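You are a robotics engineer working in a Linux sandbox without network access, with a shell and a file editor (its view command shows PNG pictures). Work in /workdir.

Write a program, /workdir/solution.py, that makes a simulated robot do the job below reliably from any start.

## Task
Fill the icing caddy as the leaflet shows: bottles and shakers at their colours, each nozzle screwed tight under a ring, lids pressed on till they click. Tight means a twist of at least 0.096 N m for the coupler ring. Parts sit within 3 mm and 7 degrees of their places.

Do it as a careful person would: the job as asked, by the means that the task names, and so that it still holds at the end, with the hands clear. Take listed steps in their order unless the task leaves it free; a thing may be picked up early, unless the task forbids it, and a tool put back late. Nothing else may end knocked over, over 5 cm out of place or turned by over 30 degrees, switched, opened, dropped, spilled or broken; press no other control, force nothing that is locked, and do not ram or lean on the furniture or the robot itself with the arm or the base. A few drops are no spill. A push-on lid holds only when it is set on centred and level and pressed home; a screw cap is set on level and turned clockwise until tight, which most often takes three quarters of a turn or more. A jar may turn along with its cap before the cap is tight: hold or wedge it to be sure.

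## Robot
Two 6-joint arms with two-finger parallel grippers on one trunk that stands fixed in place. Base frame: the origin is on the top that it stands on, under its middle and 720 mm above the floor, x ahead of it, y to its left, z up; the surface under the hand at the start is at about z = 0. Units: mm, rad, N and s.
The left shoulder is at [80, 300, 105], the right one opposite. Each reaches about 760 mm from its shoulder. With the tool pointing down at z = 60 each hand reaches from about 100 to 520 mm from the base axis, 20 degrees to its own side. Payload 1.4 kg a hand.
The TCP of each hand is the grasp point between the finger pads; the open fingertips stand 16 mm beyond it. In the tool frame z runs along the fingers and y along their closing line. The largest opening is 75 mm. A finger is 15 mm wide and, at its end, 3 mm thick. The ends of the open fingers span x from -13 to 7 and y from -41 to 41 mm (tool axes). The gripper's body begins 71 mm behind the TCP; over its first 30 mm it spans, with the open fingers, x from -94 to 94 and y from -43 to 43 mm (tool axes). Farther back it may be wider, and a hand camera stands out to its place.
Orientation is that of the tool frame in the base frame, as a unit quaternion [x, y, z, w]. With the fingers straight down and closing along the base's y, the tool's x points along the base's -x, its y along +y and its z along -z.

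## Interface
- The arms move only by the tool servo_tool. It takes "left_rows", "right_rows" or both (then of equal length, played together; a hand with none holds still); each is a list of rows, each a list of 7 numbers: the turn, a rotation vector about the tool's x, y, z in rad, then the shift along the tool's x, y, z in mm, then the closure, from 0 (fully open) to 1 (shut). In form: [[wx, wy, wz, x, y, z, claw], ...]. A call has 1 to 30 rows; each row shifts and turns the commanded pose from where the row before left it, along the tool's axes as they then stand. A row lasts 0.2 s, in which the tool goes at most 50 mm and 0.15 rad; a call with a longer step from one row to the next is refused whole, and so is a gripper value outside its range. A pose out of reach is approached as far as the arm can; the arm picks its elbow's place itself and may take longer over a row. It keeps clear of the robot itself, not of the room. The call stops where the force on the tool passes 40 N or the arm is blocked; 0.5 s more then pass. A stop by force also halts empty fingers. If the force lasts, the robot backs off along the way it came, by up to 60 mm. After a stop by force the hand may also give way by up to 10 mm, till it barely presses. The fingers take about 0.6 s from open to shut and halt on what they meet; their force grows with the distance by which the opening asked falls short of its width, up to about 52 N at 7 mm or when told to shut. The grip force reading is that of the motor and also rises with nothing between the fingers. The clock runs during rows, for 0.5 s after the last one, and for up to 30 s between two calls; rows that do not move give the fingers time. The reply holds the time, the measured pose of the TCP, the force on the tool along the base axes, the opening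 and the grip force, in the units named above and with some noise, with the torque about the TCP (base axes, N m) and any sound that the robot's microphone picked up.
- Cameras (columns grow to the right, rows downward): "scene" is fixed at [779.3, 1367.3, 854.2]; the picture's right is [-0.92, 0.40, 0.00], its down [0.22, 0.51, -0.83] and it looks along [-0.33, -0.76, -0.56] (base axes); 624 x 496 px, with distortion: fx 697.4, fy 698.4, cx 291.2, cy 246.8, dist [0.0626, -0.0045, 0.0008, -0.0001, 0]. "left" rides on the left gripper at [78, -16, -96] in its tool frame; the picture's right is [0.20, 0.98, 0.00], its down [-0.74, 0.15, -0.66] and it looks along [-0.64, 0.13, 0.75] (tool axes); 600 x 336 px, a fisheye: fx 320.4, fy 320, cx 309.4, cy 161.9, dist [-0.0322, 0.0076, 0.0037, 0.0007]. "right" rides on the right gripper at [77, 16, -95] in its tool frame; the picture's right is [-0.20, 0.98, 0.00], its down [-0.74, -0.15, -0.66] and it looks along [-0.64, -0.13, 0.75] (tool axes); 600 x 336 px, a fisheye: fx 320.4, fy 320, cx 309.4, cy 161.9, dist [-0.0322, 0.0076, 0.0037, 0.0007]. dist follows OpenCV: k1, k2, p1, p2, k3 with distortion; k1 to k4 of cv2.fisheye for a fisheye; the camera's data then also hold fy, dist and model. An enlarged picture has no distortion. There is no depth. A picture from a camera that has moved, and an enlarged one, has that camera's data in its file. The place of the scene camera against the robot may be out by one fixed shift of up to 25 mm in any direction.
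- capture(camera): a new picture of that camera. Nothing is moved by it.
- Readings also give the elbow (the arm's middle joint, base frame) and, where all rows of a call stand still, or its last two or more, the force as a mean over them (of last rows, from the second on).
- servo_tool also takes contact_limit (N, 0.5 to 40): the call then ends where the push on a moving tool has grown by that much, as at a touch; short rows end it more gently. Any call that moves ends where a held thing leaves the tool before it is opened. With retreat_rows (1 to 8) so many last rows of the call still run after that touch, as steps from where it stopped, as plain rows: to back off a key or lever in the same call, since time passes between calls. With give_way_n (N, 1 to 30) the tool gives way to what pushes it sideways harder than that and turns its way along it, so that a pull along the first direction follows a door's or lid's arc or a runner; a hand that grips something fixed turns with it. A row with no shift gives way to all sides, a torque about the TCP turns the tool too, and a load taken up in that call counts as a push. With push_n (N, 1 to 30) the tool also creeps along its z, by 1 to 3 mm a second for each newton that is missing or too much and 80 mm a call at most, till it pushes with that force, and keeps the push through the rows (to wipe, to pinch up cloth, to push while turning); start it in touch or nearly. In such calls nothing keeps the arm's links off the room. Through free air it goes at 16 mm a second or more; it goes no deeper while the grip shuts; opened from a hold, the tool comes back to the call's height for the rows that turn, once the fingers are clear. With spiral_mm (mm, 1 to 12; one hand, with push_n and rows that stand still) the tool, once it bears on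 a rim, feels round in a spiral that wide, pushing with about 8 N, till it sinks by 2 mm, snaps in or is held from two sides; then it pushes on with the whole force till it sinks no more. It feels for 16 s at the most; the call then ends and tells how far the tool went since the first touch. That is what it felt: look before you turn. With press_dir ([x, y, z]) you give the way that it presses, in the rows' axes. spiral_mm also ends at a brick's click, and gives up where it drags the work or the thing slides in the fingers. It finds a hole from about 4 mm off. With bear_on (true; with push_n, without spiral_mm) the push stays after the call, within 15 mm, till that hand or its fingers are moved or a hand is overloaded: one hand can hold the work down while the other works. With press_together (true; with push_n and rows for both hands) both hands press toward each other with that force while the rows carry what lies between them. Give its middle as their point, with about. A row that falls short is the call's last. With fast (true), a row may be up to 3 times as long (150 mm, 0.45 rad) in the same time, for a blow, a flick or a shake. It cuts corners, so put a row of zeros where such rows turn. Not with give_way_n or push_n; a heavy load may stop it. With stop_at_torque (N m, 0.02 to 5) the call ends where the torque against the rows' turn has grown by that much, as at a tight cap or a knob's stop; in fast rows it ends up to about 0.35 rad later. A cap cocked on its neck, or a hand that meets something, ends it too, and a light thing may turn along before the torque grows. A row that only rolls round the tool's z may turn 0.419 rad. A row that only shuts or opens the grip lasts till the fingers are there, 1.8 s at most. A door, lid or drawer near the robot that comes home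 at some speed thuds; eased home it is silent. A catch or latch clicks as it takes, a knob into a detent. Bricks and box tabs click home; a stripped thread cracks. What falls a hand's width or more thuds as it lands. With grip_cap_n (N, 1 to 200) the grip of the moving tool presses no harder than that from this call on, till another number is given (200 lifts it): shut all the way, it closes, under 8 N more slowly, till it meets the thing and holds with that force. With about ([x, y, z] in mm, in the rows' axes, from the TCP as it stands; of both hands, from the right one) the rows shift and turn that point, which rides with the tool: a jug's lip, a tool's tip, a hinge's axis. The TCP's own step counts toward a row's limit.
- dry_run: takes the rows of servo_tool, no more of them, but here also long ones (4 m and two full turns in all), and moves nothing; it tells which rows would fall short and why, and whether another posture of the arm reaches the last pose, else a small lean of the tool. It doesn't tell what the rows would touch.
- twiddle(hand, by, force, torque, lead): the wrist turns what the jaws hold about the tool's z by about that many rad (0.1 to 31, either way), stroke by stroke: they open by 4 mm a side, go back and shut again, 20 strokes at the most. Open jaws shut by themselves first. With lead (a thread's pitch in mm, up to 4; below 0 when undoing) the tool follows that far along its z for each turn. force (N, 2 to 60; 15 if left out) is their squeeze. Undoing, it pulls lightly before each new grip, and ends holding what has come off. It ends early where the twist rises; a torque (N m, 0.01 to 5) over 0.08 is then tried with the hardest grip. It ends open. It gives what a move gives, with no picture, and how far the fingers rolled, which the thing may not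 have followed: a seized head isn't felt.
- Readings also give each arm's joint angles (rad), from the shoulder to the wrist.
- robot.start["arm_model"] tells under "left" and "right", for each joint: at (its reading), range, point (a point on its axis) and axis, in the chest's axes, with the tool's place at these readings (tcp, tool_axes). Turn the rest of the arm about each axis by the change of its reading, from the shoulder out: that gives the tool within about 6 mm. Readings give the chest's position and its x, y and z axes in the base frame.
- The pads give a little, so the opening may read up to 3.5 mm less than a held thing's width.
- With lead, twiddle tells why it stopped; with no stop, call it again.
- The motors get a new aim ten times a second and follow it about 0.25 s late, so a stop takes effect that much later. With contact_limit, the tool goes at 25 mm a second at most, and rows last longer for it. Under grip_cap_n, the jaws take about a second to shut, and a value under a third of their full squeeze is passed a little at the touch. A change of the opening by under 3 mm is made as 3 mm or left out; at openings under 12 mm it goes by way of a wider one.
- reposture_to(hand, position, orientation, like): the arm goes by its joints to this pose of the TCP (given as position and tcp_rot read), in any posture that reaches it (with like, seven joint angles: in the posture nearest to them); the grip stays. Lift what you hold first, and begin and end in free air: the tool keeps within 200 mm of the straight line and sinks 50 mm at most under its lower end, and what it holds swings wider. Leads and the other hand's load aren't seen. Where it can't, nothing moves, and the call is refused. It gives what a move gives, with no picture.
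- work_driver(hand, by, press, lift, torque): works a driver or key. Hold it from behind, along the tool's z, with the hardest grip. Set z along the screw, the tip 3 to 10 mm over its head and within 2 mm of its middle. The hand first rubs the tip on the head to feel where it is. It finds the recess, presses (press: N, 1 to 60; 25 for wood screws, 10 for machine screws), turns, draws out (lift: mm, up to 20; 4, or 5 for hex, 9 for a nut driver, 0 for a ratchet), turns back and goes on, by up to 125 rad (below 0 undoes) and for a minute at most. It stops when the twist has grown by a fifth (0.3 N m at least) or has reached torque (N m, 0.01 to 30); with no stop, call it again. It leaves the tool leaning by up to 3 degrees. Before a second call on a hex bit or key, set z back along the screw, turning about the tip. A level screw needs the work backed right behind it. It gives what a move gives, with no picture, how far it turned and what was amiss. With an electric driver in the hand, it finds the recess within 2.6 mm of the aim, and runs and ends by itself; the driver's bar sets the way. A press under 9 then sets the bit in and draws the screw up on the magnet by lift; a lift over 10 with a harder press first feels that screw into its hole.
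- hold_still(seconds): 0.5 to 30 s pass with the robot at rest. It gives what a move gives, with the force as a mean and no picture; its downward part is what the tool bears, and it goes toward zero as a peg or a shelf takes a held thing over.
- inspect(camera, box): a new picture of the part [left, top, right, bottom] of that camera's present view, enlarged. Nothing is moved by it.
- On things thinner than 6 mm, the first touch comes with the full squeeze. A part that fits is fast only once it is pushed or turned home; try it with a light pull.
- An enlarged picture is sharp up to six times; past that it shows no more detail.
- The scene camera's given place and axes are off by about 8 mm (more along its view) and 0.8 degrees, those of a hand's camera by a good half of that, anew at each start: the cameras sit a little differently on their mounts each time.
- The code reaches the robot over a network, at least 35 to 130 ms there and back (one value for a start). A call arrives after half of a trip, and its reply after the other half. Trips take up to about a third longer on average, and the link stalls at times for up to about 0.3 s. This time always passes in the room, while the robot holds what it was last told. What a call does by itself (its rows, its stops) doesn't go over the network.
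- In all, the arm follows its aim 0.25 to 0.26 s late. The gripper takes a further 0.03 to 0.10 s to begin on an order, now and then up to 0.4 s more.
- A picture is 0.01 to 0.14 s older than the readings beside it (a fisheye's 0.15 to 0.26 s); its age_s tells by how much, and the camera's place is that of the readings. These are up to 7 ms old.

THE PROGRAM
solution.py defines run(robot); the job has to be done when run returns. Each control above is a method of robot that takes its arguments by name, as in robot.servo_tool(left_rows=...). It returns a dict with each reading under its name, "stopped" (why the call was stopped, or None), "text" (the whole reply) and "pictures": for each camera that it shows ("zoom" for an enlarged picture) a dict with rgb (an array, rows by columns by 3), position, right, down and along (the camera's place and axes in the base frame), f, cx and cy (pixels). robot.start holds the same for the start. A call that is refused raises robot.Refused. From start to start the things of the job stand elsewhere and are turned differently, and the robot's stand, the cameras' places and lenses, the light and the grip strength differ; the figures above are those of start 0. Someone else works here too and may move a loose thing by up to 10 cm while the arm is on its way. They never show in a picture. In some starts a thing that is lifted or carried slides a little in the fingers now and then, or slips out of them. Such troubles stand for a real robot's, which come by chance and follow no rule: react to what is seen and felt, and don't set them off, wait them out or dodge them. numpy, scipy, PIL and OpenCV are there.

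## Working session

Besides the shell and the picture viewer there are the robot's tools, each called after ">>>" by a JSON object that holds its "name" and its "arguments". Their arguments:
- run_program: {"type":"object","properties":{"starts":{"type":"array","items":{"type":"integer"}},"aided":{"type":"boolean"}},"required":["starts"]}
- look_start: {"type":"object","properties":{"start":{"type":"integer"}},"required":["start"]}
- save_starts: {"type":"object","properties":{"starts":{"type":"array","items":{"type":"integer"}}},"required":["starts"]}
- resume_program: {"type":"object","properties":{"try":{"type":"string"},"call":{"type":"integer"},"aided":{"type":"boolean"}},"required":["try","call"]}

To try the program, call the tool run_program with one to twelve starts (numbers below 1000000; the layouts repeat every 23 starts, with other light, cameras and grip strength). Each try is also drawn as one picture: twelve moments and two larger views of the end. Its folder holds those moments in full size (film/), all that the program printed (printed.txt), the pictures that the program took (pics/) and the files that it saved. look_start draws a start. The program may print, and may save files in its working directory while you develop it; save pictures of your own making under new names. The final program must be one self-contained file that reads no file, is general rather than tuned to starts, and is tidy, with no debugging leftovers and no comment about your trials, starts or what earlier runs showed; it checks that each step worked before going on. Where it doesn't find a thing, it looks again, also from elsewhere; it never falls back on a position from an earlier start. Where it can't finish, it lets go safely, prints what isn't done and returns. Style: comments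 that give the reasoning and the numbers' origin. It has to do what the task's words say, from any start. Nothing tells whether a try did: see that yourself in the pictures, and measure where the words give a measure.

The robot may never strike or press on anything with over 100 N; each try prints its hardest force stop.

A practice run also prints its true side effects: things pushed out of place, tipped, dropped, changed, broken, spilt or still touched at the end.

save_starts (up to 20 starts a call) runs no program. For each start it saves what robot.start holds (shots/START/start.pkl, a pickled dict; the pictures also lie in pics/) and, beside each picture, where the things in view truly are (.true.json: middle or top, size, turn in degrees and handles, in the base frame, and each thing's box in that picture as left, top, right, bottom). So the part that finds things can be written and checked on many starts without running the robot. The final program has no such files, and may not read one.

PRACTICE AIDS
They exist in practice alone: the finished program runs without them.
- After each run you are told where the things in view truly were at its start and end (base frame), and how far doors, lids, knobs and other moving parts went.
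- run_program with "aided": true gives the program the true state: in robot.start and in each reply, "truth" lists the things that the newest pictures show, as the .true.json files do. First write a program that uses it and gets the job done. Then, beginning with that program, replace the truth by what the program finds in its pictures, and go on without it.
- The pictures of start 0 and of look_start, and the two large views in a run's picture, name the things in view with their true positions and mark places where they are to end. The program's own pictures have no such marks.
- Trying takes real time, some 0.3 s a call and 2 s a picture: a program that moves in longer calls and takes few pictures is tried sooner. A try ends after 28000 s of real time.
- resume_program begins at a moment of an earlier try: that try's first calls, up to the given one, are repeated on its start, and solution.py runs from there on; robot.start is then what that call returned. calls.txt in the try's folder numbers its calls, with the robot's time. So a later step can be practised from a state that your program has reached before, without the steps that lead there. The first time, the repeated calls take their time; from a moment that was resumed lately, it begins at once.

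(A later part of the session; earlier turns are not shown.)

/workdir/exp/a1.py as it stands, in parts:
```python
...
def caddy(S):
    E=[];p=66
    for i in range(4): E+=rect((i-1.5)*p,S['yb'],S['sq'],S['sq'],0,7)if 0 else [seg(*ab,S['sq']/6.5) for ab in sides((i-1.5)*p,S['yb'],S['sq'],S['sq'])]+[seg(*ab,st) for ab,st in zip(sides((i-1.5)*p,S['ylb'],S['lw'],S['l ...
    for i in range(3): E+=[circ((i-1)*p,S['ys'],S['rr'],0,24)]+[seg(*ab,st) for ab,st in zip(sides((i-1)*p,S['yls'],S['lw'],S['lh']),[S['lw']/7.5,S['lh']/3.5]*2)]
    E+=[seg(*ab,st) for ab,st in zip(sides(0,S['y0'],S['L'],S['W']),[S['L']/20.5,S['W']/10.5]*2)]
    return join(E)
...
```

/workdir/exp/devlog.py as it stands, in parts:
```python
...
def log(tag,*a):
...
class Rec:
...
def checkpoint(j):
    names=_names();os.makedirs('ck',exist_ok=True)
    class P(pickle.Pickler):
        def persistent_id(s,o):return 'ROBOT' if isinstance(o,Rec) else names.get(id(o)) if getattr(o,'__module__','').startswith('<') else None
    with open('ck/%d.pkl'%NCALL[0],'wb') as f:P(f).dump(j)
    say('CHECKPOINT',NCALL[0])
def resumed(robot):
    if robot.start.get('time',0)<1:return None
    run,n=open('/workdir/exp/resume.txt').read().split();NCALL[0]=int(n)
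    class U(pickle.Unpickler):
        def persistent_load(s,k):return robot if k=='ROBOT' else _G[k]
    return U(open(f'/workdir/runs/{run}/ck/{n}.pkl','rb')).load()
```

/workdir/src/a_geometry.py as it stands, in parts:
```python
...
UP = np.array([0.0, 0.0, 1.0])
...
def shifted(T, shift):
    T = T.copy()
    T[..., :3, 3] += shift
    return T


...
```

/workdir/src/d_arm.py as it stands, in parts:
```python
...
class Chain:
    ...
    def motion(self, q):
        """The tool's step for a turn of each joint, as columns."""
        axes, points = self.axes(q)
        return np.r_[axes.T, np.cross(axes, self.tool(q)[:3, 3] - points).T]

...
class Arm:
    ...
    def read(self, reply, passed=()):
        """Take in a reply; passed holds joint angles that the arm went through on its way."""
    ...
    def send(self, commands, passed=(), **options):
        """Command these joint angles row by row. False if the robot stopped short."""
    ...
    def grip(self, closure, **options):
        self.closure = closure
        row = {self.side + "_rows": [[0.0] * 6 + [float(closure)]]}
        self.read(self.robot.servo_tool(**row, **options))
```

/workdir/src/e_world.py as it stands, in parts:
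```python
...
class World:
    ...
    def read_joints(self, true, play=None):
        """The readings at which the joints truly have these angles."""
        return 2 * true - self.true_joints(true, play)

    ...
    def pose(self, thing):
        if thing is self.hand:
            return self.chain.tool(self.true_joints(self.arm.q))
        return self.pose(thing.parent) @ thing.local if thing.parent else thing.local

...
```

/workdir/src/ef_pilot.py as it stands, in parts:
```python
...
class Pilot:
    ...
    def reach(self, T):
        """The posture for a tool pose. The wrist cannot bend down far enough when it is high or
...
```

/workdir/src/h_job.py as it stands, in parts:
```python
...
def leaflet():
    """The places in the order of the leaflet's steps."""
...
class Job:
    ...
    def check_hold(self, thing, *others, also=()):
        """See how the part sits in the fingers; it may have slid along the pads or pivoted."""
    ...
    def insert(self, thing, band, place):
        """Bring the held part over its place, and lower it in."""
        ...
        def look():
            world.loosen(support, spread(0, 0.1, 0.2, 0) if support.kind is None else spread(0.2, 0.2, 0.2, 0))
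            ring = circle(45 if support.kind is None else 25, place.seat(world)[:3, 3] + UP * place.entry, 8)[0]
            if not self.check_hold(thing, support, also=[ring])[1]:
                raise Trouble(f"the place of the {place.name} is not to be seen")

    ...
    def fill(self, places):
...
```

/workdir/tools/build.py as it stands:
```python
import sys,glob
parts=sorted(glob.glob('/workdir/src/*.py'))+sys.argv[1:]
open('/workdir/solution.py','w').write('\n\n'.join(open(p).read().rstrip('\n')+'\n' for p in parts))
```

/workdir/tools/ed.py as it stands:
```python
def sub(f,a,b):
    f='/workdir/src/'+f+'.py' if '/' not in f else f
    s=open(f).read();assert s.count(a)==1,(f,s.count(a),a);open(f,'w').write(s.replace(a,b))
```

>>> {"name": "resume_program", "arguments": {"try": "016_start7", "call": 200}}

```text
start 7: the program ran to its end; ended at 370 s after 31 calls; force stops 0; side effects: none; picture: runs/018_start7/film.png
truly, at the start (base frame, mm): sprinkle shaker middle [205.0, -30.0, 32.0], turned -90.0 degrees; icing bottle middle [309.0, -145.0, 49.0], turned -118.0 degrees; icing nozzle middle [135.0, -316.0, 16.0], turned -64.0 degrees; icing bottle middle [399.0, -129.0, 49.0], turned 28.0 degrees; icing nozzle middle [61.0, -470.0, 16.0], turned 156.0 degrees; icing bottle middle [264.0, -69.0, 49.0], turned 49.0 degrees; icing nozzle middle [152.0, -528.0, 22.0], turned 54.0 degrees; icing bottle middle [375.0, -60.0, 49.0], turned -90.0 degrees; icing nozzle middle [108.0, -622.0, 16.0], turned 180.0 degrees; sprinkle shaker middle [168.0, -83.0, 32.0], turned -142.0 degrees; sprinkle shaker middle [201.0, -261.0, 32.0], turned -109.0 degrees; coupler ring middle [260.0, -665.0, 14.0], turned -90.0 degrees; coupler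 ring middle [260.0, -735.0, 14.0], turned -90.0 degrees; coupler ring middle [178.0, -594.0, 14.0], turned -77.0 degrees; coupler ring middle [210.0, -760.0, 14.0], turned 1.0 degrees; shaker lid middle [330.0, -665.0, 13.0], turned -90.0 degrees
truly, at the end (base frame, mm): sprinkle shaker middle [205.0, -30.0, 32.0], turned -90.0 degrees; icing bottle middle [348.0, -390.0, 55.0], turned 180.0 degrees; icing nozzle middle [135.0, -316.0, 16.0], turned -64.0 degrees; icing bottle middle [399.0, -129.0, 49.0], turned 28.0 degrees; icing nozzle middle [348.0, -390.0, 106.0], turned -104.0 degrees; icing bottle middle [349.0, -517.0, 55.0], turned 1.0 degrees; icing nozzle middle [152.0, -528.0, 22.0], turned 54.0 degrees; icing bottle middle [375.0, -60.0, 49.0], turned -90.0 degrees; icing nozzle middle [350.0, -517.0, 106.0], turned -140.0 degrees; sprinkle shaker middle [168.0, -83.0, 32.0], turned -142.0 degrees; sprinkle shaker middle [201.0, -261.0, 32.0], turned -109.0 degrees; coupler ring middle [260.0, -665.0, 14.0], turned -90.0 degrees; coupler ring middle [260.0, -735.0, 14.0], turned -90.0 degrees; coupler ring middle [348.0, -390.0, 88.0], turned -19.0 degrees; coupler ring middle [210.0, -760.0, 14.0], turned 1.0 degrees; shaker lid middle [330.0, -665.0, 13.0], turned -90.0 degrees
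DRY every row is in reach
DRY right hand would fall short: row 1 (row 1: joint 4 at its end (1 is at the shoulder); short by 239.0 mm and 0.0 rad; no clear posture reaches the last pose from here)
[348.9, -387.6, 98.8] {'stopped': None, 'time': 279.1, 'fingers rolled': 6.004, 'strokes': 4}
[348.7, -384.8, 97.7] {'stopped': None, 'time': 310.4, 'fingers rolled': 6.004, 'strokes': 4}
[349.0, -385.7, 96.9] {'stopped': None, 'time': 341.1, 'fingers rolled': 6.004, 'strokes': 4}
[348.3, -385.4, 96.1] {'stopped': 'the twist at the wrist rose to the torque asked for', 'time': 357.9, 'fingers rolled': 1.326, 'strokes': 3}
{'stopped': None, 'time': 360.5}
[-0.  -0.  -0.  -0.4 -0.2  0.2]
```

```bash
cd /workdir && tail -12 runs/018_start7/log.txt | cut -c1-150; ls runs/018_start7/ck
```

```text
220   fit bottle 0.70 0.22 rot [ 0.   0.2 -0. ] xyz [0.2 1.7 0.3]
220 seated rot [-0.  -0.1 -0.1] xyz [-0.6  0.3  0.6]
220 CHECKPOINT 220
223 reply t 279.1 F [-2.0, 0.4, -1.6] M [0.02, 0.01, 0.03] open 51.0 gf 0.2  fingers rolled: 6.004 | strokes: 4
224 reply t 310.4 F [-1.5, 0.3, -0.4] M [-0.01, -0.01, 0.01] open 51.0 gf 0.0  fingers rolled: 6.004 | strokes: 4
225 reply t 341.1 F [-2.0, 0.6, -0.2] M [-0.04, -0.01, 0.03] open 51.0 gf 0.0  fingers rolled: 6.004 | strokes: 4
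226 reply t 357.9 F [-1.3, 0.3, -0.6] M [-0.01, -0.02, -0.01] open 51.0 gf 0.0 the twist at the wrist rose to the torque asked for fingers rolled: 1.3
227   move [ 1.  2. -8.  0. -0.  0.] t 359.7 F [-2.6, 0.3, -0.4] M [0.0, -0.02, -0.02] open 51.0 gf 0.1  
228 reply t 360.5 F [-0.5, -0.4, 0.1] M [-0.05, -0.03, -0.01] open 51.0 gf 0.1  
229   move [-3. -2. -2. -4.  4.  2.] t 364.6 F [-1.9, 0.6, -0.1] M [0.0, 0.02, 0.01] open 51.0 gf 0.0  
230   move [ 1. -6.  1. -2.  2. -6.] t 368.8 F [0.7, 0.8, 1.2] M [0.02, -0.02, 0.03] open 51.0 gf 0.1  
231   move [-2. -5.  7.  1. -5.  2.] t 370.2 F [-1.9, 0.6, -0.8] M [0.0, -0.03, 0.03] open 51.0 gf 0.0  
220.pkl
```

```bash
cd /workdir && tail -12 runs/018_start7/calls.txt | tr '\n' ';'; cat > exp/e9.py <<'E'
def extra(r):return {k:v for k,v in r.items() if k not in('text','pictures') and not k.startswith(('left','right','chest'))}
def run(R):
    s='right'
    for tq in (.14,.14,.2,.28,.4,.55,.8):
        r=R.twiddle(hand=s,by=2,force=15,torque=tq,lead=2.5);print(tq,r[s+'_position'],r[s+'_joint angles'][-1],extra(r))
        if 'crack' in r['text']:break
E
python3 tools/build.py exp/devlog.py exp/e9.py
```

```text
220 249.3 s inspect;221 249.5 s dry_run;222 249.6 s dry_run;223 279.1 s twiddle;224 310.4 s twiddle;225 341.1 s twiddle;226 357.9 s twiddle;227 359.7 s servo_tool;228 360.5 s reposture_to;229 364.6 s servo_tool;230 368.8 s servo_tool;231 370.2 s servo_tool;
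```

>>> {"name": "resume_program", "arguments": {"try": "018_start7", "call": 226}}

```text
start 7: the program ran to its end; ended at 511 s after 7 calls; force stops 0; side effects: icing ring3 is still touched; picture: runs/019_start7/film.png
truly, at the start (base frame, mm): sprinkle shaker middle [205.0, -30.0, 32.0], turned -90.0 degrees; icing bottle middle [309.0, -145.0, 49.0], turned -118.0 degrees; icing nozzle middle [135.0, -316.0, 16.0], turned -64.0 degrees; icing bottle middle [399.0, -129.0, 49.0], turned 28.0 degrees; icing nozzle middle [61.0, -470.0, 16.0], turned 156.0 degrees; icing bottle middle [264.0, -69.0, 49.0], turned 49.0 degrees; icing nozzle middle [152.0, -528.0, 22.0], turned 54.0 degrees; icing bottle middle [375.0, -60.0, 49.0], turned -90.0 degrees; icing nozzle middle [108.0, -622.0, 16.0], turned 180.0 degrees; sprinkle shaker middle [168.0, -83.0, 32.0], turned -142.0 degrees; sprinkle shaker middle [201.0, -261.0, 32.0], turned -109.0 degrees; coupler ring middle [260.0, -665.0, 14.0], turned -90.0 degrees; coupler ring middle [260.0, -735.0, 14.0], turned -90.0 degrees; coupler ring middle [178.0, -594.0, 14.0], turned -77.0 degrees; coupler ring middle [210.0, -760.0, 14.0], turned 1.0 degrees; shaker lid middle [330.0, -665.0, 13.0], turned -90.0 degrees
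truly, at the end (base frame, mm): sprinkle shaker middle [205.0, -30.0, 32.0], turned -90.0 degrees; icing bottle middle [349.0, -389.0, 55.0], turned 179.0 degrees; icing nozzle middle [135.0, -316.0, 16.0], turned -64.0 degrees; icing bottle middle [399.0, -129.0, 49.0], turned 28.0 degrees; icing nozzle middle [348.0, -390.0, 106.0], turned -101.0 degrees; icing bottle middle [349.0, -517.0, 55.0], turned 1.0 degrees; icing nozzle middle [152.0, -528.0, 22.0], turned 54.0 degrees; icing bottle middle [375.0, -60.0, 49.0], turned -90.0 degrees; icing nozzle middle [350.0, -517.0, 106.0], turned -140.0 degrees; sprinkle shaker middle [168.0, -83.0, 32.0], turned -142.0 degrees; sprinkle shaker middle [201.0, -261.0, 32.0], turned -109.0 degrees; coupler ring middle [260.0, -665.0, 14.0], turned -90.0 degrees; coupler ring middle [260.0, -735.0, 14.0], turned -90.0 degrees; coupler ring middle [349.0, -389.0, 88.0], turned -20.0 degrees; coupler ring middle [210.0, -760.0, 14.0], turned 1.0 degrees; shaker lid middle [330.0, -665.0, 13.0], turned -90.0 degrees
0.14 [349.2, -384.2, 96.2] 0.801 {'stopped': 'the twist at the wrist rose to the torque asked for', 'time': 372.1, 'fingers rolled': 0.087, 'strokes': 2}
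0.14 [349.4, -385.6, 96.0] 0.911 {'stopped': 'the twist at the wrist rose to the torque asked for', 'time': 386.2, 'fingers rolled': 0.035, 'strokes': 2}
0.2 [349.3, -385.8, 96.2] 1.1 {'stopped': 'the twist at the wrist rose to the torque asked for', 'time': 400.0, 'fingers rolled': 0.157, 'strokes': 2}
0.28 [349.3, -379.2, 95.7] 0.97 {'stopped': 'the twist at the wrist rose to the torque asked for', 'time': 438.9, 'fingers rolled': 0.524, 'strokes': 2}
0.4 [349.4, -382.7, 94.2] 0.707 {'stopped': None, 'time': 467.7, 'fingers rolled': 2.007, 'strokes': 3}
0.55 [355.6, -386.4, 92.0] 0.473 {'stopped': None, 'time': 494.2, 'fingers rolled': 2.007, 'strokes': 3}
0.8 [359.7, -382.9, 92.6] 1.283 {'stopped': None, 'time': 511.1, 'fingers rolled': 2.007, 'strokes': 2}
```

```bash
cd /workdir
cat > exp/e8.py <<'E'
def extra(r):return {k:v for k,v in r.items() if k not in('text','pictures') and not k.startswith(('left','right','chest'))}
def press(self,thing,place):
    self.dev=thing,place;checkpoint(self);arm=self.arm;R=self.robot;s=arm.side;W=self.world
    arm.grip(1,grip_cap_n=45);T=W.pose(W.hand)
    for d in (5,10,15,20,25):
        q=W.read_joints(self.pilot.reach(shifted(T,-UP*d)));arm.send([q+arm.offset]*3);r=arm.reply
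        print(d,r[s+'_position'],r[s+'_mean force'] if s+'_mean force' in r else r[s+'_wrist_force'],r[s+'_moment'],((q-arm.q)*1000).round(),(arm.chain.motion(arm.q).T@np.r_[r[s+'_moment'],np.array(r[s+'_wrist_force'])/1000]*[1,1,1,1,1,1]).round(2).tolist(),extra(r))
        if r['stopped']:break
    self.check_hold(thing)
Job.press=press
def run(robot):
    robot=Rec(robot);j=J[0]=resumed(robot)
    for a,b in zip(sum(j.steps,[]),sum(leaflet(),[])):a.at,a.entry,a.clear=b.at,b.entry,b.clear
    j.world.caddy.local=shifted(j.world.caddy.local,-UP*4)
    for p in j.steps[0]+j.steps[3]:
        if p.part:p.part.local[2,3]=6
    for i in range(2):j.fill([p for p in j.steps[4] if p.under.done and not p.done])
E
python3 - <<'E'
import sys;sys.path.insert(0,'/workdir/tools')
from ed import sub
sub('h_job','''                look()
                log("seated"''','''                self.check_hold(thing)
                log("seated"''')
E
echo "017_start7 296" > exp/resume.txt; python3 tools/build.py exp/devlog.py exp/e8.py; tail -3 runs/017_start7/calls.txt
```

```text
312 445.6 s inspect
313 447.7 s servo_tool
314 447.8 s inspect
```

>>> {"name": "resume_program", "arguments": {"try": "017_start7", "call": 296}}

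```text
start 7: the program ran to its end; ended at 500 s after 61 calls; force stops 0; side effects: none; picture: runs/020_start7/film.png
truly, at the start (base frame, mm): sprinkle shaker middle [205.0, -30.0, 32.0], turned -90.0 degrees; icing bottle middle [309.0, -145.0, 49.0], turned -118.0 degrees; icing nozzle middle [135.0, -316.0, 16.0], turned -64.0 degrees; icing bottle middle [399.0, -129.0, 49.0], turned 28.0 degrees; icing nozzle middle [61.0, -470.0, 16.0], turned 156.0 degrees; icing bottle middle [264.0, -69.0, 49.0], turned 49.0 degrees; icing nozzle middle [152.0, -528.0, 22.0], turned 54.0 degrees; icing bottle middle [375.0, -60.0, 49.0], turned -90.0 degrees; icing nozzle middle [108.0, -622.0, 16.0], turned 180.0 degrees; sprinkle shaker middle [168.0, -83.0, 32.0], turned -142.0 degrees; sprinkle shaker middle [201.0, -261.0, 32.0], turned -109.0 degrees; coupler ring middle [260.0, -665.0, 14.0], turned -90.0 degrees; coupler ring middle [260.0, -735.0, 14.0], turned -90.0 degrees; coupler ring middle [178.0, -594.0, 14.0], turned -77.0 degrees; coupler ring middle [210.0, -760.0, 14.0], turned 1.0 degrees; shaker lid middle [330.0, -665.0, 13.0], turned -90.0 degrees
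truly, at the end (base frame, mm): sprinkle shaker middle [205.0, -30.0, 32.0], turned -90.0 degrees; icing bottle middle [349.0, -389.0, 55.0], turned 179.0 degrees; icing nozzle middle [135.0, -316.0, 16.0], turned -64.0 degrees; icing bottle middle [399.0, -129.0, 49.0], turned 28.0 degrees; icing nozzle middle [349.0, -389.0, 106.0], turned -116.0 degrees; icing bottle middle [349.0, -517.0, 55.0], turned -1.0 degrees; icing nozzle middle [152.0, -528.0, 22.0], turned 54.0 degrees; icing bottle middle [375.0, -60.0, 49.0], turned -90.0 degrees; icing nozzle middle [349.0, -517.0, 106.0], turned -141.0 degrees; sprinkle shaker middle [285.0, -421.0, 38.0], turned 112.0 degrees; sprinkle shaker middle [285.0, -549.0, 38.0], turned -138.0 degrees; coupler ring middle [349.0, -517.0, 92.0], turned 149.0 degrees; coupler ring middle [260.0, -735.0, 14.0], turned -90.0 degrees; coupler ring middle [349.0, -389.0, 92.0], turned -111.0 degrees; coupler ring middle [210.0, -760.0, 14.0], turned 1.0 degrees; shaker lid middle [285.0, -421.0, 63.0], turned -65.0 degrees
5 [285.9, -417.7, 74.8] [0.1, 0.12, 5.73] [-0.03, -0.01, 0.02] [ -2.   5.  17. -21.   2.   0.] [0.11, -1.36, -1.23, 0.16, -0.06, -0.01] {'stopped': None, 'time': 456.9}
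10 [286.1, -417.6, 74.6] [0.15, -0.21, 5.58] [-0.01, -0.03, 0.02] [ -1.  11.  31. -38.   2.   2.] [-0.01, -1.33, -1.31, 0.06, -0.01, -0.02] {'stopped': None, 'time': 458.1}
15 [286.3, -417.7, 74.3] [-0.05, 0.0, 10.04] [0.03, 0.02, 0.02] [ -0.  15.  47. -59.   1.   1.] [0.2, -2.18, -1.91, 0.41, -0.17, 0.01] {'stopped': None, 'time': 459.2}
20 [286.4, -417.5, 73.9] [-0.47, -0.47, 12.78] [-0.01, 0.03, 0.02] [ -1.  25.  55. -73.   3.   0.] [-0.16, -3.08, -2.92, 0.34, 0.08, -0.05] {'stopped': None, 'time': 460.4}
25 [286.5, -417.6, 73.5] [-0.52, 0.18, 16.19] [0.01, 0.0, 0.01] [ -2.  38.  63. -86.  -1.  -1.] [0.13, -3.81, -3.5, 0.49, -0.16, 0.01] {'stopped': None, 'time': 461.6}
5 [287.6, -545.3, 75.8] [-0.01, -0.36, 6.44] [-0.07, -0.04, 0.01] [ -2.   6.  14. -17.  -1.  -1.] [0.14, -1.93, -1.46, 0.02, -0.07, 0.01] {'stopped': None, 'time': 491.5}
10 [287.6, -545.4, 75.7] [1.22, -0.68, 5.9] [-0.02, 0.0, -0.01] [ -0.   8.  31. -37.  -0.  -1.] [-0.46, -2.01, -1.67, -0.07, 0.21, -0.04] {'stopped': None, 'time': 492.6}
15 [287.5, -545.3, 75.4] [1.15, -1.31, 9.35] [0.0, 0.02, -0.02] [ -0.  14.  42. -52.   0.  -1.] [-0.12, -2.87, -2.24, 0.06, 0.03, 0.01] {'stopped': None, 'time': 493.8}
20 [287.5, -545.1, 75.0] [1.51, -1.68, 11.62] [-0.03, 0.05, 0.01] [ -2.  24.  47. -62.  -1.  -0.] [0.06, -3.49, -2.79, 0.01, -0.01, 0.01] {'stopped': None, 'time': 495.0}
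25 [287.3, -544.9, 74.7] [1.14, -1.39, 13.94] [0.02, 0.04, 0.04] [ -1.  40.  46. -67.  -1.  -1.] [0.25, -4.63, -3.41, 0.32, -0.14, -0.0] {'stopped': None, 'time': 496.1}
```

```bash
cd /workdir && ls runs/020_start7/ck; python3 - <<'E'
s=open('/workdir/exp/e8.py').read()
a=s.index('    for d in (5');b=s.index('    self.check_hold')
s=s[:a]+'''    for d in (12,18,24,28,32,36):
        dq=arm.chain.motion(arm.q)[3:].T@(-UP*d/1000)/[80,80,80,10,10,10];q=arm.q+dq+arm.lag*np.sign(dq)*(abs(dq)>arm.lag)*0
        arm.send([q+arm.offset]*3);r=arm.reply
        print(d,r[s+'_position'],r[s+'_mean force'] if s+'_mean force' in r else r[s+'_wrist_force'],r[s+'_moment'],((q-arm.q)*1000).round(),extra(r))
        if r['stopped'] or 'click' in r['text']:break
'''+s[b:]
open('/workdir/exp/e8.py','w').write(s)
E
python3 tools/build.py exp/devlog.py exp/e8.py
```

```text
319.pkl
346.pkl
```

>>> {"name": "resume_program", "arguments": {"try": "017_start7", "call": 296}}

```text
start 7: the program ran to its end; ended at 505 s after 64 calls; force stops 0; side effects: none; picture: runs/021_start7/film.png
truly, at the start (base frame, mm): sprinkle shaker middle [205.0, -30.0, 32.0], turned -90.0 degrees; icing bottle middle [309.0, -145.0, 49.0], turned -118.0 degrees; icing nozzle middle [135.0, -316.0, 16.0], turned -64.0 degrees; icing bottle middle [399.0, -129.0, 49.0], turned 28.0 degrees; icing nozzle middle [61.0, -470.0, 16.0], turned 156.0 degrees; icing bottle middle [264.0, -69.0, 49.0], turned 49.0 degrees; icing nozzle middle [152.0, -528.0, 22.0], turned 54.0 degrees; icing bottle middle [375.0, -60.0, 49.0], turned -90.0 degrees; icing nozzle middle [108.0, -622.0, 16.0], turned 180.0 degrees; sprinkle shaker middle [168.0, -83.0, 32.0], turned -142.0 degrees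; sprinkle shaker middle [201.0, -261.0, 32.0], turned -109.0 degrees; coupler ring middle [260.0, -665.0, 14.0], turned -90.0 degrees; coupler ring middle [260.0, -735.0, 14.0], turned -90.0 degrees; coupler ring middle [178.0, -594.0, 14.0], turned -77.0 degrees; coupler ring middle [210.0, -760.0, 14.0], turned 1.0 degrees; shaker lid middle [330.0, -665.0, 13.0], turned -90.0 degrees
truly, at the end (base frame, mm): sprinkle shaker middle [205.0, -30.0, 32.0], turned -90.0 degrees; icing bottle middle [349.0, -389.0, 55.0], turned 179.0 degrees; icing nozzle middle [135.0, -316.0, 16.0], turned -64.0 degrees; icing bottle middle [399.0, -129.0, 49.0], turned 28.0 degrees; icing nozzle middle [349.0, -389.0, 106.0], turned -116.0 degrees; icing bottle middle [349.0, -517.0, 55.0], turned -1.0 degrees; icing nozzle middle [152.0, -528.0, 22.0], turned 54.0 degrees; icing bottle middle [375.0, -60.0, 49.0], turned -90.0 degrees; icing nozzle middle [349.0, -517.0, 106.0], turned -141.0 degrees; sprinkle shaker middle [286.0, -421.0, 38.0], turned 112.0 degrees; sprinkle shaker middle [285.0, -549.0, 38.0], turned -138.0 degrees; coupler ring middle [349.0, -517.0, 92.0], turned 149.0 degrees; coupler ring middle [260.0, -735.0, 14.0], turned -90.0 degrees; coupler ring middle [349.0, -389.0, 92.0], turned -111.0 degrees; coupler ring middle [210.0, -760.0, 14.0], turned 1.0 degrees; shaker lid middle [286.0, -421.0, 63.0], turned -65.0 degrees
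12 [287.4, -417.6, 73.1] [-0.41, 0.27, 9.22] [-0.03, -0.07, -0.01] [ -3.  36.  32. -28.   4.  -2.] {'stopped': None, 'time': 453.8}
18 [287.7, -418.4, 72.1] [-1.09, 0.12, 14.63] [-0.13, -0.18, -0.03] [  1.  52.  47. -38.   7.   1.] {'stopped': None, 'time': 454.9, 'heard': 'snap'}
24 [287.6, -418.4, 71.7] [-1.34, 0.24, 20.1] [-0.14, -0.23, 0.01] [ -0.  69.  67. -57.  10.  -1.] {'stopped': None, 'time': 456.1}
28 [286.7, -418.0, 70.1] [-1.9, 0.86, 24.82] [-0.12, -0.21, -0.02] [ -0.  80.  74. -67.  11.  -1.] {'stopped': None, 'time': 457.2}
32 [285.2, -417.3, 67.5] [-2.48, 0.35, 26.93] [-0.11, -0.26, 0.0] [  0.  87.  84. -83.  12.  -2.] {'stopped': None, 'time': 458.4}
36 [285.1, -417.3, 66.9] [-2.73, 0.62, 31.0] [-0.04, -0.21, 0.01] [  -0.  101.   99. -104.   14.   -0.] {'stopped': None, 'time': 459.6}
12 [288.5, -546.2, 76.8] [0.67, -0.59, 10.18] [0.0, 0.02, 0.04] [ -1.  46.  31. -61.   4.   3.] {'stopped': None, 'time': 494.3}
18 [288.3, -546.5, 76.2] [-0.2, -0.07, 14.18] [0.01, 0.05, 0.03] [  1.  70.  43. -90.   5.   0.] {'stopped': None, 'time': 495.5}
24 [288.1, -546.3, 74.8] [-0.22, 0.01, 21.3] [0.0, 0.04, 0.01] [  -1.   92.   58. -122.    5.   -1.] {'stopped': None, 'time': 496.6, 'heard': 'snap'}
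28 [287.7, -545.7, 73.5] [0.21, -0.23, 25.8] [0.02, -0.01, 0.01] [  -1.  109.   65. -145.    6.   -1.] {'stopped': None, 'time': 497.8}
32 [287.1, -545.5, 71.5] [-0.4, 0.17, 30.69] [-0.02, -0.04, 0.01] [   1.  121.   77. -169.    7.    0.] {'stopped': None, 'time': 498.9}
36 [287.0, -545.4, 69.4] [-0.5, -0.34, 33.4] [0.07, -0.04, 0.04] [   1.  136.   87. -195.   11.    1.] {'stopped': None, 'time': 500.1}
```

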